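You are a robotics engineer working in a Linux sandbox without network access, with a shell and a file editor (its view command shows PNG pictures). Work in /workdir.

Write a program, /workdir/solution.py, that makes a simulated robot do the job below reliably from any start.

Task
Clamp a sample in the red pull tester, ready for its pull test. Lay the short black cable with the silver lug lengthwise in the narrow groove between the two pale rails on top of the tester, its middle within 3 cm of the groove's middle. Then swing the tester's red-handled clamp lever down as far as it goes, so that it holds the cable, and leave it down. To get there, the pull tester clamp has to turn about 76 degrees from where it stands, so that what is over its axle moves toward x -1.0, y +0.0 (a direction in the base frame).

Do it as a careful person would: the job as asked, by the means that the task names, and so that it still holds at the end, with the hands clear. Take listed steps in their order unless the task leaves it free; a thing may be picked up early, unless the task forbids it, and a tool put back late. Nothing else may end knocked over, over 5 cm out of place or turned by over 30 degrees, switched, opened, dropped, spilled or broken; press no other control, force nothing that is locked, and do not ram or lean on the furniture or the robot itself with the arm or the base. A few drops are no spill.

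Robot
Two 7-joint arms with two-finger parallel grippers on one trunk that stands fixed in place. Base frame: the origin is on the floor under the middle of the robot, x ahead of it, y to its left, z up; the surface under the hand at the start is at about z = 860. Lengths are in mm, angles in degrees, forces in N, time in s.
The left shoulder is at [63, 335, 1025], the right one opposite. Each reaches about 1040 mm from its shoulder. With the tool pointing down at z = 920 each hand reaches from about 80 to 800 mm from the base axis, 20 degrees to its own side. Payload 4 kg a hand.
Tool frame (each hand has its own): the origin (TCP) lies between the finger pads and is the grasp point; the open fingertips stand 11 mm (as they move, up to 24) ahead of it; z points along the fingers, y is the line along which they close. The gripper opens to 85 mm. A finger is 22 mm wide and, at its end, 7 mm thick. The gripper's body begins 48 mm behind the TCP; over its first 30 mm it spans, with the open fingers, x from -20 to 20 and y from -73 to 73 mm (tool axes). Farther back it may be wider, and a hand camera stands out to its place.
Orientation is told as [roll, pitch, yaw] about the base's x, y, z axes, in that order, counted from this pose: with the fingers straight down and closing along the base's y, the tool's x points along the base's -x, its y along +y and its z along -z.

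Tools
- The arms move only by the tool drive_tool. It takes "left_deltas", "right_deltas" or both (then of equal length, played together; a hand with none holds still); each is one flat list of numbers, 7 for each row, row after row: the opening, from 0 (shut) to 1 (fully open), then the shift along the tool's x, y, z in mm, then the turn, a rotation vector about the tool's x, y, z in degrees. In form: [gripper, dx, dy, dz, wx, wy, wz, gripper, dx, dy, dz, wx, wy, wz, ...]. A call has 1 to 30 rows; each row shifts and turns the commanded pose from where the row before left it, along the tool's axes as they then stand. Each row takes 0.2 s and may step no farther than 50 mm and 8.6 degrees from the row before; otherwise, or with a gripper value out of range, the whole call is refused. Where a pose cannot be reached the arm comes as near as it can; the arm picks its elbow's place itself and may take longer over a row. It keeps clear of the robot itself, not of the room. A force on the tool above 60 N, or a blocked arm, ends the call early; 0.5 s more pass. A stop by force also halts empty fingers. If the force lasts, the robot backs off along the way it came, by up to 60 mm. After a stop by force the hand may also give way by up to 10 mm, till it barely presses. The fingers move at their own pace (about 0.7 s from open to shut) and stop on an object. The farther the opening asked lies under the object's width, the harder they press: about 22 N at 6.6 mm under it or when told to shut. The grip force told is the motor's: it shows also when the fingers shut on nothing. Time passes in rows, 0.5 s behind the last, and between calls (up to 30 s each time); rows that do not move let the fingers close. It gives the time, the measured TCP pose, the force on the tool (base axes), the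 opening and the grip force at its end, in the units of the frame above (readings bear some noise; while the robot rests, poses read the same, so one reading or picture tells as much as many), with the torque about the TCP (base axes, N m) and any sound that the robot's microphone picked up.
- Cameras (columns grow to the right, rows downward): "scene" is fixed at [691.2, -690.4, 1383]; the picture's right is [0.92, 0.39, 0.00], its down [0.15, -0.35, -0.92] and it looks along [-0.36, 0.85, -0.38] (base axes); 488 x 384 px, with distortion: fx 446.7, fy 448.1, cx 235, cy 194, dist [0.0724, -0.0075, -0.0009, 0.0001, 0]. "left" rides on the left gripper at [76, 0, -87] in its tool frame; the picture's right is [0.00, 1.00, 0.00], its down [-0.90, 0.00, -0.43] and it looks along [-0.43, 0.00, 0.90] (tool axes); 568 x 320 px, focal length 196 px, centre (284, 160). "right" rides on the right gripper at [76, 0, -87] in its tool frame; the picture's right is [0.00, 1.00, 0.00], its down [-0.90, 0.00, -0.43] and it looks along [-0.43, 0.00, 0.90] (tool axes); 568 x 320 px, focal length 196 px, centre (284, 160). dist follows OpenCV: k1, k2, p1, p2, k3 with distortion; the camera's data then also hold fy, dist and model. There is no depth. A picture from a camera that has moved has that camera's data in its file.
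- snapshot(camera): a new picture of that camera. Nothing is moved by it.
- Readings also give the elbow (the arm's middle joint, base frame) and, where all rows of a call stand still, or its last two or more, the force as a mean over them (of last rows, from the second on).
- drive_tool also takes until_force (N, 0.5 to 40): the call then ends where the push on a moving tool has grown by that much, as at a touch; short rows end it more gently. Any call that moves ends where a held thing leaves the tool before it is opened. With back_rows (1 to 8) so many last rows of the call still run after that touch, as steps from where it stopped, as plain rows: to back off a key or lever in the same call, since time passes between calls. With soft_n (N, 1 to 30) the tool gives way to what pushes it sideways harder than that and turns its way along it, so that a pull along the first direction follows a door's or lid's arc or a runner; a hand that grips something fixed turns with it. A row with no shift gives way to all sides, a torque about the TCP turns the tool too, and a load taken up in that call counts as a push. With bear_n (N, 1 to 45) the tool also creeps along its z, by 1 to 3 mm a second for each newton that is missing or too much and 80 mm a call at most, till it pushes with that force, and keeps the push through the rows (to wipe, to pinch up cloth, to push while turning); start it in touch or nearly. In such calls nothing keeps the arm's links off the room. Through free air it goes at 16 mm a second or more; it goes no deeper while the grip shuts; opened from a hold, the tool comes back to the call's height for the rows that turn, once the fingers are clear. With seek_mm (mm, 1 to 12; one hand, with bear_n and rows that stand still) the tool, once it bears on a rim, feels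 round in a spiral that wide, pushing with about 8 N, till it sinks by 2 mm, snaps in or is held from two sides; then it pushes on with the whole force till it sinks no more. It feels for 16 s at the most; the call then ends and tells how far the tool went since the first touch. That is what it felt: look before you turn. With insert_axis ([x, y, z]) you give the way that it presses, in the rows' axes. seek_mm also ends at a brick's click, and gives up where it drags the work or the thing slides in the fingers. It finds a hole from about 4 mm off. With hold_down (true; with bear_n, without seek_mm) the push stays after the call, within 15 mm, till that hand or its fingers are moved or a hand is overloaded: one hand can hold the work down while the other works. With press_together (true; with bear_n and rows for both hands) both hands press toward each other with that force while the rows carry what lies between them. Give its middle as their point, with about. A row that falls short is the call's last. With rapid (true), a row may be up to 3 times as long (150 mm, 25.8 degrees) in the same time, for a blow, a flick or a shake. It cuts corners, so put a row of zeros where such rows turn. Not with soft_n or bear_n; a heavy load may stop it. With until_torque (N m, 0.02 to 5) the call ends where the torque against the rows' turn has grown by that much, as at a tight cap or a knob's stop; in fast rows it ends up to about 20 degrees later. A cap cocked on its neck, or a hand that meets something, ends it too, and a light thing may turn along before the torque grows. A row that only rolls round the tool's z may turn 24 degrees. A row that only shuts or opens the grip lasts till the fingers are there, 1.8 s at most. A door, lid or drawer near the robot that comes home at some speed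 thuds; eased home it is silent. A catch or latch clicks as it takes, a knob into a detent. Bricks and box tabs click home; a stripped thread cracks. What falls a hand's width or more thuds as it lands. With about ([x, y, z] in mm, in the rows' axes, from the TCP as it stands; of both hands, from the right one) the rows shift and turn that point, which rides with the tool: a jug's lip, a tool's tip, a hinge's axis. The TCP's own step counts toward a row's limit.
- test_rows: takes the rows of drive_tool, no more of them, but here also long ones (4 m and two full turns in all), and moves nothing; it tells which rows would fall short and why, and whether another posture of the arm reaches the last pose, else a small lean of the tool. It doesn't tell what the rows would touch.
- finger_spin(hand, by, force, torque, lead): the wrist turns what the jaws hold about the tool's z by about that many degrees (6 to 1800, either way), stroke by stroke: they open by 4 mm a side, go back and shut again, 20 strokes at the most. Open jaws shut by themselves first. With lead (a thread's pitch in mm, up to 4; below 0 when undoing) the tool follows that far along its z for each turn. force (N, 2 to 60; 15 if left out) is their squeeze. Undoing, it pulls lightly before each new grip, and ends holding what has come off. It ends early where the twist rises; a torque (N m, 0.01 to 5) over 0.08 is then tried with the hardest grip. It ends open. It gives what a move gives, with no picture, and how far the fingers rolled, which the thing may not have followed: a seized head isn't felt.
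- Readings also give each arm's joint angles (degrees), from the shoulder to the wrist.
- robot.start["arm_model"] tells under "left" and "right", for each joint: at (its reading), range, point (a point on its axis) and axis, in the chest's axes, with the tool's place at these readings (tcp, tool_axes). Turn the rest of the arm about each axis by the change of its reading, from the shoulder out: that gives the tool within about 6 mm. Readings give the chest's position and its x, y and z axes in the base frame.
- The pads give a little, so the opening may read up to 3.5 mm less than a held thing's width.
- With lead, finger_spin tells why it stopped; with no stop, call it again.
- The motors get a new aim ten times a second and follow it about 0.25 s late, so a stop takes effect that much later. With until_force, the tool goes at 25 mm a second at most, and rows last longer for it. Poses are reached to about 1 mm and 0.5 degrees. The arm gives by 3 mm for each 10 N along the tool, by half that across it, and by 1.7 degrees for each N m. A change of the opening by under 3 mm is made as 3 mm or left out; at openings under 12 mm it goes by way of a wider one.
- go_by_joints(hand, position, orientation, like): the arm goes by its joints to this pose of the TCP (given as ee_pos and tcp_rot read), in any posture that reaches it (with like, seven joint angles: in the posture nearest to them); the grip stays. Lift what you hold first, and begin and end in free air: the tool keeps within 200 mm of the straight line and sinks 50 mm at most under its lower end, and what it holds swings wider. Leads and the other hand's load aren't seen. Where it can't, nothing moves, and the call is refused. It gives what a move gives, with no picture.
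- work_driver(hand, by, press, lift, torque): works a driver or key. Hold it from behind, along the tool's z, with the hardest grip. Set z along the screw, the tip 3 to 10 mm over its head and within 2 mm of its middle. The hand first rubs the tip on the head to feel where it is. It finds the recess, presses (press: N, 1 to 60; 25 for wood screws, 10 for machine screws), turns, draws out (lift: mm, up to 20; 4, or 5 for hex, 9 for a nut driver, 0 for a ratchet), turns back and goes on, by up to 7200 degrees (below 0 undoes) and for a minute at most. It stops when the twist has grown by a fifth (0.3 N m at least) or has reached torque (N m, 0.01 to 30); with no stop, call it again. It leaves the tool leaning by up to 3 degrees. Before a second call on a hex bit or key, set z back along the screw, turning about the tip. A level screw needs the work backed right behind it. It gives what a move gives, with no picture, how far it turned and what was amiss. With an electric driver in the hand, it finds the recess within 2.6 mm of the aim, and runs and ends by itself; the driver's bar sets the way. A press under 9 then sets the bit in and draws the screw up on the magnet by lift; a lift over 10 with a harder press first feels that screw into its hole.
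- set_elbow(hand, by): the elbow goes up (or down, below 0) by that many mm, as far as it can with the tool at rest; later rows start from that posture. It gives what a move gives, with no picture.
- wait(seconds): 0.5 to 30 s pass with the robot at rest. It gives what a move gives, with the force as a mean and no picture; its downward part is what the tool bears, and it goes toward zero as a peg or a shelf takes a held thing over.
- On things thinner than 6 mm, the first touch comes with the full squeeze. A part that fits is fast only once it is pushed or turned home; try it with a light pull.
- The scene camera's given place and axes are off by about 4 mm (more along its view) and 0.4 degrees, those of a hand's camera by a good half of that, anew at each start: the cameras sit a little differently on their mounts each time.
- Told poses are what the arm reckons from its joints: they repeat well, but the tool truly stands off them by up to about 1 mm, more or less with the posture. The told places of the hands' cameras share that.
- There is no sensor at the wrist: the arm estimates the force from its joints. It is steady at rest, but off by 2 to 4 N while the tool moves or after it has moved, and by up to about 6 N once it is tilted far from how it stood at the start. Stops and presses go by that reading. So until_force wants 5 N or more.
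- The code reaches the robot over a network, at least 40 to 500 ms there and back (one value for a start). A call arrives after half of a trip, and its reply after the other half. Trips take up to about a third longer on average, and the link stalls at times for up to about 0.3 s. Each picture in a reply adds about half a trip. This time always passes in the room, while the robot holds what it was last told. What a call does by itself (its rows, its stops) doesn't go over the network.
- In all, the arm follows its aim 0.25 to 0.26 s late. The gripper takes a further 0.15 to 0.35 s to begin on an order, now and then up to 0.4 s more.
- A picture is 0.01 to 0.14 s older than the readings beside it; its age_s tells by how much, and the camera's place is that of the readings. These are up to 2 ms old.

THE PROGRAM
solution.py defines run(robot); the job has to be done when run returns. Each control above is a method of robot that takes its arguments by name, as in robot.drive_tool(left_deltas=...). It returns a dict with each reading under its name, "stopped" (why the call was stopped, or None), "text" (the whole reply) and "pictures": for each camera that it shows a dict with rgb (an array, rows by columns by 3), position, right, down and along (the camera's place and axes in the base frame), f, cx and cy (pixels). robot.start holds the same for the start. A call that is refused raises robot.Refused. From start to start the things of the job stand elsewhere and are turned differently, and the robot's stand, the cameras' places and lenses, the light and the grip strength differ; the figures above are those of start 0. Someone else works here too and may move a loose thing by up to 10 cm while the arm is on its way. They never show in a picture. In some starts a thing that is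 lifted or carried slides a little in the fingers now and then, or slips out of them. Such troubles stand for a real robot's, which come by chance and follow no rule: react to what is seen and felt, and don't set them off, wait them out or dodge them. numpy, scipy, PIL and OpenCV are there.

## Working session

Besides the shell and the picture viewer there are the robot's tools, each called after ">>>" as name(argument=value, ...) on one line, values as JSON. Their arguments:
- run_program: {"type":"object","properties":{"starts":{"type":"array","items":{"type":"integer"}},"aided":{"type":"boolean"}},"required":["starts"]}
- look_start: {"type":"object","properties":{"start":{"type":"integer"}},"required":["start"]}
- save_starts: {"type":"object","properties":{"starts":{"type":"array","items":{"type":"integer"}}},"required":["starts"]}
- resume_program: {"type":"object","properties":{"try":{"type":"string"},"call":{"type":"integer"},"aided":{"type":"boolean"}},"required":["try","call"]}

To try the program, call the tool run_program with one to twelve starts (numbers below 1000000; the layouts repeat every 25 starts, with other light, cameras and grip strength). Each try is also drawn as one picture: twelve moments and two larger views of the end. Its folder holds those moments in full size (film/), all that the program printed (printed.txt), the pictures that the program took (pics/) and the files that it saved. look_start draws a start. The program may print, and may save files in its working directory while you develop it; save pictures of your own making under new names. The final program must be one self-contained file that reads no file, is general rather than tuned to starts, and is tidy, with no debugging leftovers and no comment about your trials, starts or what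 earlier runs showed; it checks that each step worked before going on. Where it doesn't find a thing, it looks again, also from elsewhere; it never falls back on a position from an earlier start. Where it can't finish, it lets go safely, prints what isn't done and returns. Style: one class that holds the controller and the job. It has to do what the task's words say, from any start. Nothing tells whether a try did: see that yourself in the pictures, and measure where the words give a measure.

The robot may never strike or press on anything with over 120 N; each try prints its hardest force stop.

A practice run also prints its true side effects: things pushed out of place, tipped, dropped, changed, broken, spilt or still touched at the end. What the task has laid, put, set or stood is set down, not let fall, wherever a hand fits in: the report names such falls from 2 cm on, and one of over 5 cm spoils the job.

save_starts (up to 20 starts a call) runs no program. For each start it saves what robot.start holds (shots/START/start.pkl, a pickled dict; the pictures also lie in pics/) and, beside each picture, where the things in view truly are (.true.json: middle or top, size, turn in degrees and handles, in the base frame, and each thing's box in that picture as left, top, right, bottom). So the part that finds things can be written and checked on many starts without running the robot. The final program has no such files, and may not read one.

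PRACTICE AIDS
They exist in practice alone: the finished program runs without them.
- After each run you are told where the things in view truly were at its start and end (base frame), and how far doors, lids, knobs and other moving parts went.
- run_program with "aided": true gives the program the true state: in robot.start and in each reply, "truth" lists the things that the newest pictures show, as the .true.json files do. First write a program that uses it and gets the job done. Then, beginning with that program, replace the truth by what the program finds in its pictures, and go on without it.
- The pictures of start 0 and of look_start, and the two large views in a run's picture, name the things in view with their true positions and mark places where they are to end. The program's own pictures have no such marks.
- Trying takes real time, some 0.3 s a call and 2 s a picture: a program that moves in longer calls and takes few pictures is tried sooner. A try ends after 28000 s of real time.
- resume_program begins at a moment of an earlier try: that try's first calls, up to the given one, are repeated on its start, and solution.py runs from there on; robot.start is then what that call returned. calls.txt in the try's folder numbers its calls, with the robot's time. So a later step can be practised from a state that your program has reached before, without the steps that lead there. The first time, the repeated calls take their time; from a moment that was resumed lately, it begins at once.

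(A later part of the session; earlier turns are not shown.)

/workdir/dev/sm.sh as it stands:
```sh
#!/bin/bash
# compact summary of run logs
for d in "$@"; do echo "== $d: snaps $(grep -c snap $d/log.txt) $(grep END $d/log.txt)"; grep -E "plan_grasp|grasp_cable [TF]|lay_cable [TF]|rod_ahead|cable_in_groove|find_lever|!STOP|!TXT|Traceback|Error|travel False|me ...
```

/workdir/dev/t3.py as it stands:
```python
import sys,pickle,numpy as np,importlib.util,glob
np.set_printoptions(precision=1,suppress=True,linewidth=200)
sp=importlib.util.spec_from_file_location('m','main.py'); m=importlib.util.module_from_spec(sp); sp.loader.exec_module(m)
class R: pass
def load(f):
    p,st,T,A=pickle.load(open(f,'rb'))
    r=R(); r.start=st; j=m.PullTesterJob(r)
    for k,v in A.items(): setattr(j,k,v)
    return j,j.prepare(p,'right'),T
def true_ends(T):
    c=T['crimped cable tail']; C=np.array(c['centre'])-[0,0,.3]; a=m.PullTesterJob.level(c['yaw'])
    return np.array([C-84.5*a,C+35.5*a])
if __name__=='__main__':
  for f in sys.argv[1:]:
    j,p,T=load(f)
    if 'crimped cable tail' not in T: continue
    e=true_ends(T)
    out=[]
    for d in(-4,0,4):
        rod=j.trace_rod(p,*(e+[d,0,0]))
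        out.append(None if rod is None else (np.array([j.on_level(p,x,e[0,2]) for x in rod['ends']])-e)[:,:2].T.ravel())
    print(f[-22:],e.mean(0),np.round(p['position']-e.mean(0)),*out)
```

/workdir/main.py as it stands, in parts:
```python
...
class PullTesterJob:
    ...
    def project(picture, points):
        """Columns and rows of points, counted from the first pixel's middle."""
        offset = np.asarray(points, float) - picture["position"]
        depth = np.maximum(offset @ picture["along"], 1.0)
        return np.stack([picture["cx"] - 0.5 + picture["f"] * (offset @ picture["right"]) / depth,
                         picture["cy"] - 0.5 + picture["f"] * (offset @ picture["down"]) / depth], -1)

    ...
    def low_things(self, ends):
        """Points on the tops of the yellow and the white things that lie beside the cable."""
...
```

```bash
cd /workdir && sed -n '/< find_cable/,/cable_in_groove/p' runs/011_start10/log.txt | grep -v -E "spot_cables|trace_rod|triangul|measure_cable" | tr -s ' ' | cut -c1-170 | head -50; dev/sm.sh runs/011_start19;  grep -A9 -m1 "> lay_cable" runs/011_start19/log.txt | grep -E "settle|touch|set_open|snap" | tr -s ' ' | cut -c1-140
```

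```text
 < find_cable [ 538.3 -213.8 864.5 538.2 -91.2 864.5] 
 < plan_grasp None 
 > drag_cable t 23.3
 < settle None [538.0, -128.2, 907.8] F[0.6, 0.1, 0.1] w0.0
 p [-110.8 -117.6 -46.1] [0.8, -0.4, 1.3]
 < touch True [538.3, -128.4, 893.9] F[0.8, -0.4, 1.3] w0.0
 p [-153.6 -116.9 -46.3] [2.9, 0.0, 10.2]
 p [-156. -117.5 -16. ] [0.7, -0.2, 0.0]
 < drag_cable None 
 snap 6 call 20 [493.1, -128.3, 924.0] [-0.2, 0.0, 0.3] J7 151.7 TRUE [497.0, -131.0, 865.0] 74.0 0 80.0
 > find_cable t 46.9
 snap 7 call 22 [457.7, -70.3, 1135.0] [-0.4, 0.1, -25.5] J7 120.5 TRUE [497.0, -131.0, 865.0] 74.0 0 80.0
 snap 8 call 24 [434.0, -136.1, 943.3] [18.9, 5.3, -105.3] J7 30.8 TRUE [497.0, -131.0, 865.0] 74.0 0 80.0
 snap 9 call 26 [488.4, -152.8, 962.5] [18.9, 5.3, -105.3] J7 42.4 TRUE [497.0, -131.0, 865.0] 74.0 0 80.0
 < find_cable [ 472.6 -217.6 864.5 506.6 -100. 864.5] 
 < plan_grasp {cost:0.00, pose:([ 493.6 -144.8 884.4], []), lean:0, middle:10, rod_end:45.50} 
 > grasp_cable t 58.1
 < settle None [493.7, -144.3, 916.8] F[0.4, -0.1, 0.3] w17.8
 snap 10 call 29 [493.7, -144.3, 916.8] [0.1, 0.0, -106.2] J7 55.9 TRUE [497.0, -131.0, 865.0] 74.0 0 80.0
 < touch False [493.7, -144.6, 884.3] F[-1.7, -1.5, 8.9] w17.8
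 < set_opening None [494.1, -144.1, 884.4] F[-2.1, -0.8, 8.8] w9.1
 < grasp_cable True 
 > lay_cable t 69.4
 snap 11 call 36 [642.7, -21.5, 998.9] [20.3, 0.2, -90.1] J7 57.7 TRUE [649.0, -8.0, 981.0] 90.0 20 80.0
 < rod_ahead 45.00 
 < settle None [639.2, -20.8, 982.9] F[1.0, -1.6, 1.3] w9.1
 < touch True [638.6, -21.2, 973.9] F[0.2, -0.4, 1.6] w9.1
 < set_opening None [638.8, -21.3, 975.6] F[0.4, -0.4, 2.1] w17.1
 < lay_cable True 
 snap 12 call 44 [629.4, -15.8, 1039.8] [19.8, -0.1, -90.2] J7 57.1 TRUE [653.0, -8.0, 945.0] 90.0 0 80.0
 < cable_in_groove True 
== runs/011_start19: snaps 11  END True True
 < plan_grasp {cost:15.00, lean:0, middle:30, rod_end:65.50} 
 < grasp_cable True 
 < rod_ahead 67.00 
 < lay_cable True 
 < cable_in_groove True 
 < find_lever (82.00, 1.00) 
 < push_lever True 
 < find_lever (0.00, 2.00) 
 < cable_in_groove True 
 snap 7 call 20 [642.6, -91.4, 998.1] [20.1, 0.0, -89.9] J7 90.3 TRUE [649.0, -59.0, 978.0] 89.0 20 80.0
 < settle None [640.1, -92.6, 982.9] F[-1.3, -1.1, 1.6] w9.2
 < touch True [642.1, -93.1, 971.7] F[2.6, -0.9, -1.0] w9.2
 < set_opening None [643.5, -92.9, 971.4] F[1.4, 0.6, -0.3] w17.2
 snap 8 call 27 [628.1, -65.1, 1040.8] [19.2, -0.1, -89.7] J7 85.1 TRUE [654.0, -60.0, 945.0] 91.0 0 80.0
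 snap 9 call 29 [524.4, -25.8, 1142.5] [0.0, -24.5, 0.2] J7 151.6 TRUE [654.0, -60.0, 945.0] 91.0 0 80.0
```

>>> run_program(starts=[52,53,54,56,57,58,59,61,62,64], aided=true)

```text
start 52: the program ran to its end; ended at 81 s after 55 calls; force stops 0; side effects: none; picture: runs/012_start52/film.png
truly, at the start (base frame, mm): crimped cable tail middle [419.0, -42.0, 865.0], turned 90.0 degrees; pull tester groove top [650.0, -10.0, 940.0], turned -90.0 degrees; pull tester clamp middle [684.0, 40.0, 1037.0], turned to 80.0 degrees (shut 0.0, open 80.0); pull tester zero button middle [574.0, -60.0, 912.0], slid to -0.0 (shut 0.0, open 4.0); pull tester wheel middle [658.0, -206.0, 990.0], turned to 0.0 degrees (shut 0.0, open 360.0); bag of cable ties middle [481.0, 150.0, 866.0]; stripped cable tail middle [465.0, -330.0, 868.0], turned -90.0 degrees; stripped cable tail middle [490.0, -330.0, 868.0], turned -90.0 degrees; stripped tail tray middle [490.0, -330.0, 872.0], turned -180.0 degrees; stripped cable tail middle [515.0, -330.0, 868.0], turned -90.0 degrees
truly, at the end (base frame, mm): crimped cable tail middle [648.0, -9.0, 945.0], turned 90.0 degrees; pull tester groove top [650.0, -10.0, 940.0], turned -90.0 degrees; pull tester clamp middle [617.0, 40.0, 957.0], turned to -0.0 degrees (shut 0.0, open 80.0); pull tester zero button middle [574.0, -60.0, 912.0], slid to -0.0 (shut 0.0, open 4.0); pull tester wheel middle [658.0, -206.0, 990.0], turned to 0.0 degrees (shut 0.0, open 360.0); bag of cable ties middle [481.0, 150.0, 866.0]; sleeved cable tail middle [429.0, 416.0, 865.0], turned -94.0 degrees; stripped cable tail middle [490.0, -330.0, 868.0], turned -90.0 degrees; stripped cable tail middle [465.0, -330.0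, 868.0], turned -90.0 degrees; stripped cable tail middle [515.0, -330.0, 868.0], turned -90.0 degrees; length of yellow wire middle [448.0, 402.0, 862.0]; stripped tail tray middle [490.0, -330.0, 872.0], turned -180.0 degrees; wiring bench first drawer middle [531.0, 0.0, 735.0], slid to 0.0 (shut 0.0, open 360.0); hot air dial middle [539.0, 375.0, 891.0], turned to 0.0 degrees (shut 0.0, open 120.0)
truly, parts that move: pull tester clamp turns from 0 (shut) to 80 (open) degrees: 80 at the start, -0 to 80 on the way, -0 at the end; pull tester zero button slides from 0 (shut) to 4 (open) mm: -0 at the start, -0 to -0 on the way, -0 at the end; pull tester wheel turns from 0 (shut) to 360 (open) degrees: 0 at the start, 0 to 0 on the way, 0 at the end; hot air dial turns from 0 (shut) to 120 (open) degrees: 0 at the start, 0 to 0 on the way, 0 at the end; wiring bench first drawer slides from 0 (shut) to 360 (open) mm: 0 at the start, 0 to 0 on the way, 0 at the end
Done: the cable lies in the groove and the clamp lever is down.

start 53: the program ran to its end; ended at 90 s after 57 calls; force stops 0; side effects: none; picture: runs/012_start53/film.png
truly, at the start (base frame, mm): crimped cable tail middle [302.0, -304.0, 865.0], turned 90.0 degrees; pull tester groove top [600.0, -60.0, 940.0], turned -90.0 degrees; pull tester clamp middle [634.0, -10.0, 1037.0], turned to 80.0 degrees (shut 0.0, open 80.0); pull tester wheel middle [608.0, -256.0, 990.0], turned to 0.0 degrees (shut 0.0, open 360.0); bag of cable ties middle [431.0, 100.0, 866.0]; stripped cable tail middle [415.0, -380.0, 868.0], turned -90.0 degrees; stripped cable tail middle [440.0, -380.0, 868.0], turned -90.0 degrees; stripped tail tray middle [440.0, -380.0, 872.0],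 turned -180.0 degrees; stripped cable tail middle [465.0, -380.0, 868.0], turned -90.0 degrees; pull tester zero button middle [524.0, -110.0, 912.0], slid to -0.0 (shut 0.0, open 4.0); hot air dial middle [489.0, 325.0, 891.0], turned to -0.0 degrees (shut 0.0, open 120.0); length of yellow wire middle [398.0, 352.0, 862.0]; sleeved cable tail middle [379.0, 366.0, 865.0], turned -94.0 degrees
truly, at the end (base frame, mm): crimped cable tail middle [603.0, -61.0, 945.0], turned 90.0 degrees; pull tester groove top [600.0, -60.0, 940.0], turned -90.0 degrees; pull tester clamp middle [567.0, -10.0, 957.0], turned to -0.0 degrees (shut 0.0, open 80.0); pull tester zero button middle [524.0, -110.0, 912.0], slid to -0.0 (shut 0.0, open 4.0); pull tester wheel middle [608.0, -256.0, 990.0], turned to 0.0 degrees (shut 0.0, open 360.0); bag of cable ties middle [431.0, 100.0, 866.0]; sleeved cable tail middle [379.0, 366.0, 865.0], turned -94.0 degrees; stripped cable tail middle [440.0, -380.0, 868.0], turned -90.0 degrees; stripped cable tail middle [415.0, -380.0, 868.0], turned -90.0 degrees; stripped cable tail middle [465.0, -380.0, 868.0], turned -90.0 degrees; length of yellow wire middle [398.0, 352.0, 862.0]; stripped tail tray middle [440.0, -380.0, 872.0], turned -180.0 degrees; wiring bench first drawer middle [481.0, -50.0, 735.0], slid to 0.0 (shut 0.0, open 360.0); hot air dial middle [489.0, 325.0, 891.0], turned to -0.0 degrees (shut 0.0, open 120.0)
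truly, parts that move: pull tester clamp turns from 0 (shut) to 80 (open) degrees: 80 at the start, 0 to 80 on the way, -0 at the end; pull tester wheel turns from 0 (shut) to 360 (open) degrees: 0 at the start, 0 to 0 on the way, 0 at the end; pull tester zero button slides from 0 (shut) to 4 (open) mm: -0 at the start, -0 to -0 on the way, -0 at the end; hot air dial turns from 0 (shut) to 120 (open) degrees: -0 at the start, -0 to -0 on the way, -0 at the end; wiring bench first drawer slides from 0 (shut) to 360 (open) mm: 0 at the start, 0 to 0 on the way, 0 at the end; crimp press guard slides from 0 (shut) to 80 (open) mm: 80 at the start, 80 to 80 on the way, 80 at the end; crimp press ram slides from 0 (shut) to 44 (open) mm: -0 at the start, -0 to -0 on the way, -0 at the end
Done: the cable lies in the groove and the clamp lever is down.

start 54: the program ran to its end; ended at 100 s after 58 calls; force stops 0; side effects: none; picture: runs/012_start54/film.png
truly, at the start (base frame, mm): crimped cable tail middle [340.0, -120.0, 865.0], turned 90.0 degrees; pull tester groove top [650.0, -10.0, 940.0], turned -90.0 degrees; pull tester clamp middle [684.0, 40.0, 1037.0], turned to 80.0 degrees (shut 0.0, open 80.0); bag of cable ties middle [481.0, 150.0, 866.0]; pull tester zero button middle [574.0, -60.0, 912.0], slid to -0.0 (shut 0.0, open 4.0); pull tester wheel middle [658.0, -206.0, 990.0], turned to 0.0 degrees (shut 0.0, open 360.0); stripped cable tail middle [465.0, -330.0, 868.0], turned -90.0 degrees; stripped cable tail middle [490.0, -330.0, 868.0], turned -90.0 degrees; stripped tail tray middle [490.0, -330.0, 872.0], turned -180.0 degrees; stripped cable tail middle [515.0, -330.0, 868.0], turned -90.0 degrees; hot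 air dial middle [539.0, 375.0, 891.0], turned to 0.0 degrees (shut 0.0, open 120.0); length of yellow wire middle [448.0, 402.0, 862.0]; sleeved cable tail middle [429.0, 416.0, 865.0], turned -94.0 degrees
truly, at the end (base frame, mm): crimped cable tail middle [653.0, -9.0, 945.0], turned 90.0 degrees; pull tester groove top [650.0, -10.0, 940.0], turned -90.0 degrees; pull tester clamp middle [617.0, 40.0, 957.0], turned to -0.0 degrees (shut 0.0, open 80.0); pull tester zero button middle [574.0, -60.0, 912.0], slid to -0.0 (shut 0.0, open 4.0); pull tester wheel middle [658.0, -206.0, 990.0], turned to 0.0 degrees (shut 0.0, open 360.0); bag of cable ties middle [481.0, 150.0, 866.0]; sleeved cable tail middle [429.0, 416.0, 865.0], turned -94.0 degrees; stripped cable tail middle [490.0, -330.0, 868.0], turned -90.0 degrees; stripped cable tail middle [465.0, -330.0, 868.0], turned -90.0 degrees; stripped cable tail middle [515.0, -330.0, 868.0], turned -90.0 degrees; stripped tail tray middle [490.0, -330.0, 872.0], turned -180.0 degrees; length of yellow wire middle [448.0, 402.0, 862.0]; wiring bench first drawer middle [531.0, 0.0, 735.0], slid to 0.0 (shut 0.0, open 360.0); hot air dial middle [539.0, 375.0, 891.0], turned to 0.0 degrees (shut 0.0, open 120.0)
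truly, parts that move: pull tester clamp turns from 0 (shut) to 80 (open) degrees: 80 at the start, -0 to 80 on the way, -0 at the end; pull tester zero button slides from 0 (shut) to 4 (open) mm: -0 at the start, -0 to -0 on the way, -0 at the end; pull tester wheel turns from 0 (shut) to 360 (open) degrees: 0 at the start, 0 to 0 on the way, 0 at the end; hot air dial turns from 0 (shut) to 120 (open) degrees: 0 at the start, 0 to 0 on the way, 0 at the end; wiring bench first drawer slides from 0 (shut) to 360 (open) mm: 0 at the start, 0 to 0 on the way, 0 at the end
Done: the cable lies in the groove and the clamp lever is down.

start 56: the program ran to its end; ended at 86 s after 56 calls; force stops 0; side effects: none; picture: runs/012_start56/film.png
truly, at the start (base frame, mm): crimped cable tail middle [464.0, -95.0, 865.0], turned 90.0 degrees; pull tester groove top [650.0, -60.0, 940.0], turned -90.0 degrees; pull tester clamp middle [684.0, -10.0, 1037.0], turned to 80.0 degrees (shut 0.0, open 80.0); bag of cable ties middle [481.0, 99.0, 866.0]; pull tester zero button middle [574.0, -110.0, 912.0], slid to -0.0 (shut 0.0, open 4.0); pull tester wheel middle [658.0, -256.0, 990.0], turned to 0.0 degrees (shut 0.0, open 360.0); hot air dial middle [540.0, 325.0, 891.0], turned to 0.0 degrees (shut 0.0, open 120.0); length of yellow wire middle [448.0, 352.0, 862.0]; sleeved cable tail middle [429.0, 366.0, 865.0], turned -94.0 degrees; stripped cable tail middle [465.0, -380.0, 868.0], turned -90.0 degrees; stripped cable tail middle [490.0, -380.0, 868.0], turned -90.0 degrees; stripped tail tray middle [490.0, -380.0, 872.0], turned -180.0 degrees; stripped cable tail middle [515.0, -380.0, 868.0], turned -90.0 degrees
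truly, at the end (base frame, mm): crimped cable tail middle [653.0, -61.0, 945.0], turned 91.0 degrees; pull tester groove top [650.0, -60.0, 940.0], turned -90.0 degrees; pull tester clamp middle [617.0, -10.0, 957.0], turned to -0.0 degrees (shut 0.0, open 80.0); pull tester zero button middle [574.0, -110.0, 912.0], slid to -0.0 (shut 0.0, open 4.0); pull tester wheel middle [658.0, -256.0, 990.0], turned to 0.0 degrees (shut 0.0, open 360.0); bag of cable ties middle [481.0, 99.0, 866.0]; stripped cable tail middle [490.0, -380.0, 868.0], turned -90.0 degrees; stripped cable tail middle [465.0, -380.0, 868.0], turned -90.0 degrees; stripped cable tail middle [515.0, -380.0, 868.0], turned -90.0 degrees; stripped tail tray middle [490.0, -380.0, 872.0], turned -180.0 degrees; sleeved cable tail middle [429.0, 366.0, 865.0], turned -94.0 degrees; wiring bench first drawer middle [531.0, -50.0, 735.0], slid to 0.0 (shut 0.0, open 360.0); length of yellow wire middle [448.0, 352.0, 862.0]
truly, parts that move: pull tester clamp turns from 0 (shut) to 80 (open) degrees: 80 at the start, -0 to 80 on the way, -0 at the end; pull tester zero button slides from 0 (shut) to 4 (open) mm: -0 at the start, -0 to -0 on the way, -0 at the end; pull tester wheel turns from 0 (shut) to 360 (open) degrees: 0 at the start, 0 to 0 on the way, 0 at the end; hot air dial turns from 0 (shut) to 120 (open) degrees: 0 at the start, 0 to 0 on the way, 0 at the end; wiring bench first drawer slides from 0 (shut) to 360 (open) mm: 0 at the start, 0 to 0 on the way, 0 at the end
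Done: the cable lies in the groove and the clamp lever is down.

start 57: the program ran to its end; ended at 87 s after 58 calls; force stops 0; side effects: none; picture: runs/012_start57/film.png
truly, at the start (base frame, mm): crimped cable tail middle [421.0, -52.0, 865.0], turned 90.0 degrees; pull tester groove top [650.0, 40.0, 940.0], turned -90.0 degrees; pull tester clamp middle [684.0, 90.0, 1037.0], turned to 80.0 degrees (shut 0.0, open 80.0); bag of cable ties middle [481.0, 199.0, 866.0]; pull tester wheel middle [658.0, -156.0, 990.0], turned to 0.0 degrees (shut 0.0, open 360.0); pull tester zero button middle [574.0, -10.0, 912.0], slid to -0.0 (shut 0.0, open 4.0); stripped cable tail middle [465.0, -280.0, 868.0], turned -90.0 degrees; stripped cable tail middle [490.0, -280.0, 868.0], turned -90.0 degrees; stripped tail tray middle [490.0, -280.0, 872.0], turned -180.0 degrees; stripped cable tail middle [515.0, -280.0, 868.0], turned -90.0 degrees
truly, at the end (base frame, mm): crimped cable tail middle [649.0, 41.0, 945.0], turned 90.0 degrees; pull tester groove top [650.0, 40.0, 940.0], turned -90.0 degrees; pull tester clamp middle [617.0, 90.0, 957.0], turned to -0.0 degrees (shut 0.0, open 80.0); pull tester zero button middle [574.0, -10.0, 912.0], slid to -0.0 (shut 0.0, open 4.0); pull tester wheel middle [658.0, -156.0, 990.0], turned to 0.0 degrees (shut 0.0, open 360.0); bag of cable ties middle [481.0, 199.0, 866.0]; sleeved cable tail middle [429.0, 466.0, 865.0], turned -94.0 degrees; length of yellow wire middle [448.0, 452.0, 862.0]; stripped cable tail middle [490.0, -280.0, 868.0], turned -90.0 degrees; stripped cable tail middle [465.0, -280.0, 868.0], turned -90.0 degrees; stripped cable tail middle [515.0, -280.0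, 868.0], turned -90.0 degrees; stripped tail tray middle [490.0, -280.0, 872.0], turned -180.0 degrees; wiring bench first drawer middle [531.0, 50.0, 735.0], slid to 0.0 (shut 0.0, open 360.0); hot air dial middle [540.0, 425.0, 891.0], turned to 0.0 degrees (shut 0.0, open 120.0)
truly, parts that move: pull tester clamp turns from 0 (shut) to 80 (open) degrees: 80 at the start, -0 to 80 on the way, -0 at the end; pull tester wheel turns from 0 (shut) to 360 (open) degrees: 0 at the start, 0 to 0 on the way, 0 at the end; pull tester zero button slides from 0 (shut) to 4 (open) mm: -0 at the start, -0 to -0 on the way, -0 at the end; hot air dial turns from 0 (shut) to 120 (open) degrees: 0 at the start, 0 to 0 on the way, 0 at the end; wiring bench first drawer slides from 0 (shut) to 360 (open) mm: 0 at the start, 0 to 0 on the way, 0 at the end
Done: the cable lies in the groove and the clamp lever is down.

start 58: the program ran to its end; ended at 90 s after 54 calls; force stops 0; side effects: none; picture: runs/012_start58/film.png
truly, at the start (base frame, mm): crimped cable tail middle [297.0, 84.0, 865.0], turned 90.0 degrees; pull tester groove top [600.0, -10.0, 940.0], turned -90.0 degrees; pull tester clamp middle [634.0, 40.0, 1037.0], turned to 80.0 degrees (shut 0.0, open 80.0); pull tester wheel middle [608.0, -206.0, 990.0], turned to 0.0 degrees (shut 0.0, open 360.0); pull tester zero button middle [524.0, -60.0, 912.0], slid to -0.0 (shut 0.0, open 4.0); bag of cable ties middle [431.0, 149.0, 866.0]; stripped cable tail middle [415.0, -330.0, 868.0], turned -90.0 degrees; stripped cable tail middle [440.0, -330.0, 868.0], turned -90.0 degrees; stripped tail tray middle [440.0, -330.0, 872.0], turned -180.0 degrees; hot air dial middle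 [490.0, 375.0, 891.0], turned to -0.0 degrees (shut 0.0, open 120.0); stripped cable tail middle [465.0, -330.0, 868.0], turned -90.0 degrees; length of yellow wire middle [398.0, 402.0, 862.0]; sleeved cable tail middle [379.0, 416.0, 865.0], turned -94.0 degrees
truly, at the end (base frame, mm): crimped cable tail middle [603.0, -9.0, 945.0], turned 91.0 degrees; pull tester groove top [600.0, -10.0, 940.0], turned -90.0 degrees; pull tester clamp middle [567.0, 40.0, 957.0], turned to -0.0 degrees (shut 0.0, open 80.0); pull tester zero button middle [524.0, -60.0, 912.0], slid to -0.0 (shut 0.0, open 4.0); pull tester wheel middle [608.0, -206.0, 990.0], turned to 0.0 degrees (shut 0.0, open 360.0); bag of cable ties middle [431.0, 149.0, 866.0]; sleeved cable tail middle [379.0, 416.0, 865.0], turned -94.0 degrees; length of yellow wire middle [398.0, 402.0, 862.0]; hot air dial middle [490.0, 375.0, 891.0], turned to -0.0 degrees (shut 0.0, open 120.0); stripped cable tail middle [440.0, -330.0, 868.0], turned -90.0 degrees; stripped cable tail middle [415.0, -330.0, 868.0], turned -90.0 degrees; stripped cable tail middle [465.0, -330.0, 868.0], turned -90.0 degrees; stripped tail tray middle [440.0, -330.0, 872.0], turned -180.0 degrees; wiring bench first drawer middle [481.0, 0.0, 735.0], slid to 0.0 (shut 0.0, open 360.0)
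truly, parts that move: pull tester clamp turns from 0 (shut) to 80 (open) degrees: 80 at the start, -0 to 80 on the way, -0 at the end; pull tester wheel turns from 0 (shut) to 360 (open) degrees: 0 at the start, 0 to 0 on the way, 0 at the end; pull tester zero button slides from 0 (shut) to 4 (open) mm: -0 at the start, -0 to -0 on the way, -0 at the end; hot air dial turns from 0 (shut) to 120 (open) degrees: -0 at the start, -0 to -0 on the way, -0 at the end; wiring bench first drawer slides from 0 (shut) to 360 (open) mm: 0 at the start, 0 to 0 on the way, 0 at the end
Done: the cable lies in the groove and the clamp lever is down.

start 59: the program ran to its end; ended at 85 s after 55 calls; force stops 0; side effects: none; picture: runs/012_start59/film.png
truly, at the start (base frame, mm): crimped cable tail middle [341.0, 41.0, 865.0], turned 90.0 degrees; pull tester groove top [600.0, -10.0, 940.0], turned -90.0 degrees; pull tester clamp middle [634.0, 40.0, 1037.0], turned to 80.0 degrees (shut 0.0, open 80.0); pull tester wheel middle [608.0, -206.0, 990.0], turned to 0.0 degrees (shut 0.0, open 360.0); bag of cable ties middle [431.0, 150.0, 866.0]; pull tester zero button middle [524.0, -60.0, 912.0], slid to -0.0 (shut 0.0, open 4.0); stripped cable tail middle [415.0, -330.0, 868.0], turned -90.0 degrees; stripped cable tail middle [440.0, -330.0, 868.0], turned -90.0 degrees; stripped tail tray middle [440.0, -330.0, 872.0], turned -180.0 degrees; stripped cable tail middle [465.0, -330.0, 868.0], turned -90.0 degrees; hot air dial middle [489.0, 375.0, 891.0], turned to -0.0 degrees (shut 0.0, open 120.0); length of yellow wire middle [398.0, 402.0, 862.0]; sleeved cable tail middle [379.0, 416.0, 865.0], turned -94.0 degrees
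truly, at the end (base frame, mm): crimped cable tail middle [603.0, -6.0, 945.0], turned 91.0 degrees; pull tester groove top [600.0, -10.0, 940.0], turned -90.0 degrees; pull tester clamp middle [567.0, 40.0, 957.0], turned to -0.0 degrees (shut 0.0, open 80.0); pull tester zero button middle [524.0, -60.0, 912.0], slid to -0.0 (shut 0.0, open 4.0); pull tester wheel middle [608.0, -206.0, 990.0], turned to 0.0 degrees (shut 0.0, open 360.0); bag of cable ties middle [431.0, 150.0, 866.0]; sleeved cable tail middle [379.0, 416.0, 865.0], turned -94.0 degrees; length of yellow wire middle [398.0, 402.0, 862.0]; stripped cable tail middle [440.0, -330.0, 868.0], turned -90.0 degrees; stripped cable tail middle [415.0, -330.0, 868.0], turned -90.0 degrees; hot air dial middle [489.0, 375.0, 891.0], turned to -0.0 degrees (shut 0.0, open 120.0); stripped cable tail middle [465.0, -330.0, 868.0], turned -90.0 degrees; stripped tail tray middle [440.0, -330.0, 872.0], turned -180.0 degrees; wiring bench first drawer middle [481.0, 0.0, 735.0], slid to 0.0 (shut 0.0, open 360.0)
truly, parts that move: pull tester clamp turns from 0 (shut) to 80 (open) degrees: 80 at the start, -0 to 80 on the way, -0 at the end; pull tester wheel turns from 0 (shut) to 360 (open) degrees: 0 at the start, 0 to 0 on the way, 0 at the end; pull tester zero button slides from 0 (shut) to 4 (open) mm: -0 at the start, -0 to -0 on the way, -0 at the end; hot air dial turns from 0 (shut) to 120 (open) degrees: -0 at the start, -0 to -0 on the way, -0 at the end; wiring bench first drawer slides from 0 (shut) to 360 (open) mm: 0 at the start, 0 to 0 on the way, 0 at the end
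Done: the cable lies in the groove and the clamp lever is down.

start 61: the program ran to its end; ended at 79 s after 55 calls; force stops 0; side effects: none; picture: runs/012_start61/film.png
truly, at the start (base frame, mm): crimped cable tail middle [335.0, -16.0, 865.0], turned 90.0 degrees; pull tester groove top [600.0, 40.0, 940.0], turned -90.0 degrees; pull tester clamp middle [634.0, 90.0, 1037.0], turned to 80.0 degrees (shut 0.0, open 80.0); pull tester wheel middle [608.0, -156.0, 990.0], turned to 0.0 degrees (shut 0.0, open 360.0); bag of cable ties middle [431.0, 199.0, 866.0]; pull tester zero button middle [524.0, -10.0, 912.0], slid to -0.0 (shut 0.0, open 4.0); stripped cable tail middle [415.0, -280.0, 868.0], turned -90.0 degrees; stripped cable tail middle [440.0, -280.0, 868.0], turned -90.0 degrees; stripped tail tray middle [440.0, -280.0, 872.0], turned -180.0 degrees; stripped cable tail middle [465.0, -280.0, 868.0], turned -90.0 degrees; hot air dial middle [490.0, 425.0, 891.0], turned to 0.0 degrees (shut 0.0, open 120.0); length of yellow wire middle [398.0, 452.0, 862.0]; sleeved cable tail middle [379.0, 466.0, 865.0], turned -94.0 degrees
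truly, at the end (base frame, mm): crimped cable tail middle [603.0, 39.0, 945.0], turned 91.0 degrees; pull tester groove top [600.0, 40.0, 940.0], turned -90.0 degrees; pull tester clamp middle [567.0, 90.0, 957.0], turned to -0.0 degrees (shut 0.0, open 80.0); pull tester zero button middle [524.0, -10.0, 912.0], slid to -0.0 (shut 0.0, open 4.0); pull tester wheel middle [608.0, -156.0, 990.0], turned to 0.0 degrees (shut 0.0, open 360.0); bag of cable ties middle [431.0, 199.0, 866.0]; sleeved cable tail middle [379.0, 466.0, 865.0], turned -94.0 degrees; length of yellow wire middle [398.0, 452.0, 862.0]; hot air dial middle [490.0, 425.0, 891.0], turned to 0.0 degrees (shut 0.0, open 120.0); stripped cable tail middle [440.0, -280.0, 868.0], turned -90.0 degrees; stripped cable tail middle [415.0, -280.0, 868.0], turned -90.0 degrees; stripped cable tail middle [465.0, -280.0, 868.0], turned -90.0 degrees; stripped tail tray middle [440.0, -280.0, 872.0], turned -180.0 degrees; wiring bench first drawer middle [481.0, 50.0, 735.0], slid to 0.0 (shut 0.0, open 360.0)
truly, parts that move: pull tester clamp turns from 0 (shut) to 80 (open) degrees: 80 at the start, -0 to 80 on the way, -0 at the end; pull tester wheel turns from 0 (shut) to 360 (open) degrees: 0 at the start, 0 to 0 on the way, 0 at the end; pull tester zero button slides from 0 (shut) to 4 (open) mm: -0 at the start, -0 to -0 on the way, -0 at the end; hot air dial turns from 0 (shut) to 120 (open) degrees: 0 at the start, 0 to 0 on the way, 0 at the end; wiring bench first drawer slides from 0 (shut) to 360 (open) mm: 0 at the start, 0 to 0 on the way, 0 at the end
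Done: the cable lies in the groove and the clamp lever is down.

start 62: the program ran to its end; ended at 92 s after 54 calls; force stops 0; side effects: none; picture: runs/012_start62/film.png
truly, at the start (base frame, mm): crimped cable tail middle [308.0, -292.0, 865.0], turned 90.0 degrees; pull tester groove top [600.0, -10.0, 940.0], turned -90.0 degrees; pull tester clamp middle [634.0, 40.0, 1037.0], turned to 80.0 degrees (shut 0.0, open 80.0); bag of cable ties middle [431.0, 149.0, 866.0]; pull tester wheel middle [608.0, -206.0, 990.0], turned to 0.0 degrees (shut 0.0, open 360.0); pull tester zero button middle [524.0, -60.0, 912.0], slid to -0.0 (shut 0.0, open 4.0); stripped cable tail middle [415.0, -330.0, 868.0], turned -90.0 degrees; stripped cable tail middle [440.0, -330.0, 868.0], turned -90.0 degrees; stripped tail tray middle [440.0, -330.0, 872.0], turned -180.0 degrees; stripped cable tail middle [465.0, -330.0, 868.0], turned -90.0 degrees; hot air dial middle [490.0, 375.0, 891.0], turned to -0.0 degrees (shut 0.0, open 120.0); length of yellow wire middle [398.0, 402.0, 862.0]; sleeved cable tail middle [379.0, 416.0, 865.0], turned -94.0 degrees
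truly, at the end (base frame, mm): crimped cable tail middle [602.0, -9.0, 945.0], turned 92.0 degrees; pull tester groove top [600.0, -10.0, 940.0], turned -90.0 degrees; pull tester clamp middle [567.0, 40.0, 957.0], turned to -0.0 degrees (shut 0.0, open 80.0); pull tester zero button middle [524.0, -60.0, 912.0], slid to -0.0 (shut 0.0, open 4.0); pull tester wheel middle [608.0, -206.0, 990.0], turned to 0.0 degrees (shut 0.0, open 360.0); bag of cable ties middle [431.0, 149.0, 866.0]; sleeved cable tail middle [379.0, 416.0, 865.0], turned -94.0 degrees; length of yellow wire middle [398.0, 402.0, 862.0]; stripped cable tail middle [440.0, -330.0, 868.0], turned -90.0 degrees; stripped cable tail middle [415.0, -330.0, 868.0], turned -90.0 degrees; stripped cable tail middle [465.0, -330.0, 868.0], turned -90.0 degrees; hot air dial middle [490.0, 375.0, 891.0], turned to -0.0 degrees (shut 0.0, open 120.0); stripped tail tray middle [440.0, -330.0, 872.0], turned -180.0 degrees; wiring bench first drawer middle [481.0, 0.0, 735.0], slid to 0.0 (shut 0.0, open 360.0)
truly, parts that move: pull tester clamp turns from 0 (shut) to 80 (open) degrees: 80 at the start, -0 to 80 on the way, -0 at the end; pull tester wheel turns from 0 (shut) to 360 (open) degrees: 0 at the start, 0 to 0 on the way, 0 at the end; pull tester zero button slides from 0 (shut) to 4 (open) mm: -0 at the start, -0 to -0 on the way, -0 at the end; hot air dial turns from 0 (shut) to 120 (open) degrees: -0 at the start, -0 to -0 on the way, -0 at the end; wiring bench first drawer slides from 0 (shut) to 360 (open) mm: 0 at the start, 0 to 0 on the way, 0 at the end; crimp press crimp button slides from 0 (shut) to 4 (open) mm: -0 at the start, -0 to -0 on the way, -0 at the end; crimp press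 guard slides from 0 (shut) to 80 (open) mm: 80 at the start, 80 to 80 on the way, 80 at the end
Done: the cable lies in the groove and the clamp lever is down.

start 64: the program ran to its end; ended at 87 s after 59 calls; force stops 0; side effects: none; picture: runs/012_start64/film.png
truly, at the start (base frame, mm): crimped cable tail middle [299.0, -119.0, 865.0], turned 90.0 degrees; pull tester groove top [600.0, 40.0, 940.0], turned -90.0 degrees; pull tester clamp middle [634.0, 90.0, 1037.0], turned to 80.0 degrees (shut 0.0, open 80.0); pull tester wheel middle [608.0, -156.0, 990.0], turned to 0.0 degrees (shut 0.0, open 360.0); pull tester zero button middle [524.0, -10.0, 912.0], slid to -0.0 (shut 0.0, open 4.0); stripped cable tail middle [415.0, -280.0, 868.0], turned -90.0 degrees; stripped cable tail middle [440.0, -280.0, 868.0], turned -90.0 degrees; stripped tail tray middle [440.0, -280.0, 872.0], turned -180.0 degrees; stripped cable tail middle [465.0, -280.0, 868.0], turned -90.0 degrees; bag of cable ties middle [431.0, 200.0, 866.0]; hot air dial middle [489.0, 425.0, 891.0], turned to -0.0 degrees (shut 0.0, open 120.0)
truly, at the end (base frame, mm): crimped cable tail middle [600.0, 40.0, 945.0], turned 90.0 degrees; pull tester groove top [600.0, 40.0, 940.0], turned -90.0 degrees; pull tester clamp middle [567.0, 90.0, 957.0], turned to -0.0 degrees (shut 0.0, open 80.0); pull tester zero button middle [524.0, -10.0, 912.0], slid to -0.0 (shut 0.0, open 4.0); pull tester wheel middle [608.0, -156.0, 990.0], turned to 0.0 degrees (shut 0.0, open 360.0); bag of cable ties middle [431.0, 200.0, 866.0]; sleeved cable tail middle [379.0, 466.0, 865.0], turned -94.0 degrees; length of yellow wire middle [398.0, 452.0, 862.0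]; hot air dial middle [489.0, 425.0, 891.0], turned to -0.0 degrees (shut 0.0, open 120.0); stripped cable tail middle [440.0, -280.0, 868.0], turned -90.0 degrees; stripped cable tail middle [415.0, -280.0, 868.0], turned -90.0 degrees; stripped cable tail middle [465.0, -280.0, 868.0], turned -90.0 degrees; stripped tail tray middle [440.0, -280.0, 872.0], turned -180.0 degrees; wiring bench first drawer middle [481.0, 50.0, 735.0], slid to 0.0 (shut 0.0, open 360.0)
truly, parts that move: pull tester clamp turns from 0 (shut) to 80 (open) degrees: 80 at the start, -0 to 80 on the way, -0 at the end; pull tester wheel turns from 0 (shut) to 360 (open) degrees: 0 at the start, 0 to 0 on the way, 0 at the end; pull tester zero button slides from 0 (shut) to 4 (open) mm: -0 at the start, -0 to -0 on the way, -0 at the end; hot air dial turns from 0 (shut) to 120 (open) degrees: -0 at the start, -0 to -0 on the way, -0 at the end; wiring bench first drawer slides from 0 (shut) to 360 (open) mm: 0 at the start, 0 to 0 on the way, 0 at the end
Done: the cable lies in the groove and the clamp lever is down.
```

```bash
cd /workdir && cp main.py dev/main_v2.py && cat > dev/one.py <<'E'
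import sys,re,numpy as np
for d in sys.argv[1:]:
    L=open(d+'/log.txt').read()
    g=lambda p: re.findall(p,L)
    F=[np.linalg.norm(eval(x)) for x in g(r'\n +p \[[^\]]*\] (\[[^\]]*\])')]
    plans=g(r'plan_grasp (?:\{cost:[\d.]+, pose:\([^)]*\), lean:(-?\d+), middle:(-?\d+), rod_end:([\d.]+)|None)')
    held=g(r'TRUE \[[^\]]*?(\d+)\.0\] [-\d.]+ (\d+) [-\d.]+\n +< rod_ahead (\S+)')
    print(d[5:],'snaps',len(g('snap ')),'plans',['/'.join(p) for p in plans],'held',['/'.join(h) for h in held],'G',''.join(x[0] for x in g(r'< grasp_cable (\w+)')),'L',''.join(x[0] for x in g(r'< lay_cable (\w+)')),'in',''.join(x[0] for x in g(r'< cable_in_groove (\w+)')),'lev',g(r'find_lever \(?([-\d.]+|None)'),'F %.0f/%.0f'%(np.median(F),max(F)) if F else '', 'mNone',len(g('measure_cable None')),'drag',len(g('> drag_cable')),'STOP',[x[:45] for x in g(r'!STOP \d+ [^:]*: ([^\n]*)')],g(r'!TXT ([^\n]{0,50})'),g(r'travel False'),*g(r'END (.*)'))
E
python3 dev/one.py runs/011* runs/012*
```

```text
011_start10 snaps 15 plans ['//', '0/10/45.50'] held ['981/20/45.00'] G T L T in TT lev ['83.50', '1.50'] F 11/25 mNone 0 drag 1 STOP [] [] [] True True
011_start19 snaps 11 plans ['0/30/65.50'] held ['978/20/67.00'] G T L T in TT lev ['82.00', '0.00'] F 12/24 mNone 0 drag 0 STOP [] [] [] True True
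012_start52 snaps 11 plans ['0/10/45.50'] held ['980/20/46.00'] G T L T in TT lev ['81.50', '-3.50'] F 11/20 mNone 0 drag 0 STOP [] [] [] True True
012_start53 snaps 11 plans ['0/48/83.50'] held ['971/21/84.00'] G T L T in TT lev ['82.00', '0.50'] F 12/23 mNone 0 drag 0 STOP [] [] [] True True
012_start54 snaps 11 plans ['0/-8/27.50'] held ['980/20/27.00'] G T L T in TT lev ['82.00', '1.00'] F 15/31 mNone 0 drag 0 STOP [] [] [] True True
012_start56 snaps 11 plans ['0/10/45.50'] held ['980/20/46.00'] G T L T in TT lev ['82.50', '0.00'] F 11/17 mNone 0 drag 0 STOP [] [] [] True True
012_start57 snaps 11 plans ['0/10/45.50'] held ['981/20/45.00'] G T L T in TT lev ['77.00', '-2.50'] F 17/29 mNone 0 drag 0 STOP [] [] [] True True
012_start58 snaps 11 plans ['0/10/45.50'] held ['979/20/46.00'] G T L T in TT lev ['79.50', '-3.00'] F 13/26 mNone 0 drag 0 STOP [] [] [] True True
012_start59 snaps 11 plans ['0/10/45.50'] held ['980/20/45.00'] G T L T in TT lev ['82.00', '-1.00'] F 9/19 mNone 0 drag 0 STOP [] [] [] True True
012_start61 snaps 11 plans ['0/10/45.50'] held ['980/20/47.00'] G T L T in TT lev ['82.50', '-0.50'] F 17/30 mNone 0 drag 0 STOP [] [] [] True True
012_start62 snaps 11 plans ['0/10/45.50'] held ['981/20/44.00'] G T L T in TT lev ['80.50', '0.50'] F 19/32 mNone 0 drag 0 STOP [] [] [] True True
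012_start64 snaps 11 plans ['11/10/45.50'] held ['978/18/47.00'] G T L T in TT lev ['84.00', '0.50'] F 12/25 mNone 0 drag 0 STOP [] [] [] True True
```

```bash
cd /workdir && cat > dev/t7.py <<'E'
import sys; sys.path.insert(0,'dev')
from t3 import *
import cv2
ims=[]
for f in sys.argv[1:]:
    j,p,T=load(f); j.pictures=[p]; e=true_ends(T)
    low=j.low_things(e); im=p['rgb'].copy()
    for u,v in j.project(p,low[1:]).astype(int): cv2.circle(im,(u,v),0,(255,0,255),-1)
    ims.append(im)
cv2.imwrite('/tmp/o.png',np.vstack([np.hstack(ims[i:i+2]) for i in range(0,len(ims),2)])[...,::-1])
E
python3 dev/t7.py runs/012_start{53,54,64}/s05.pkl runs/011_start19/s05.pkl
```

```text
(no output)
```

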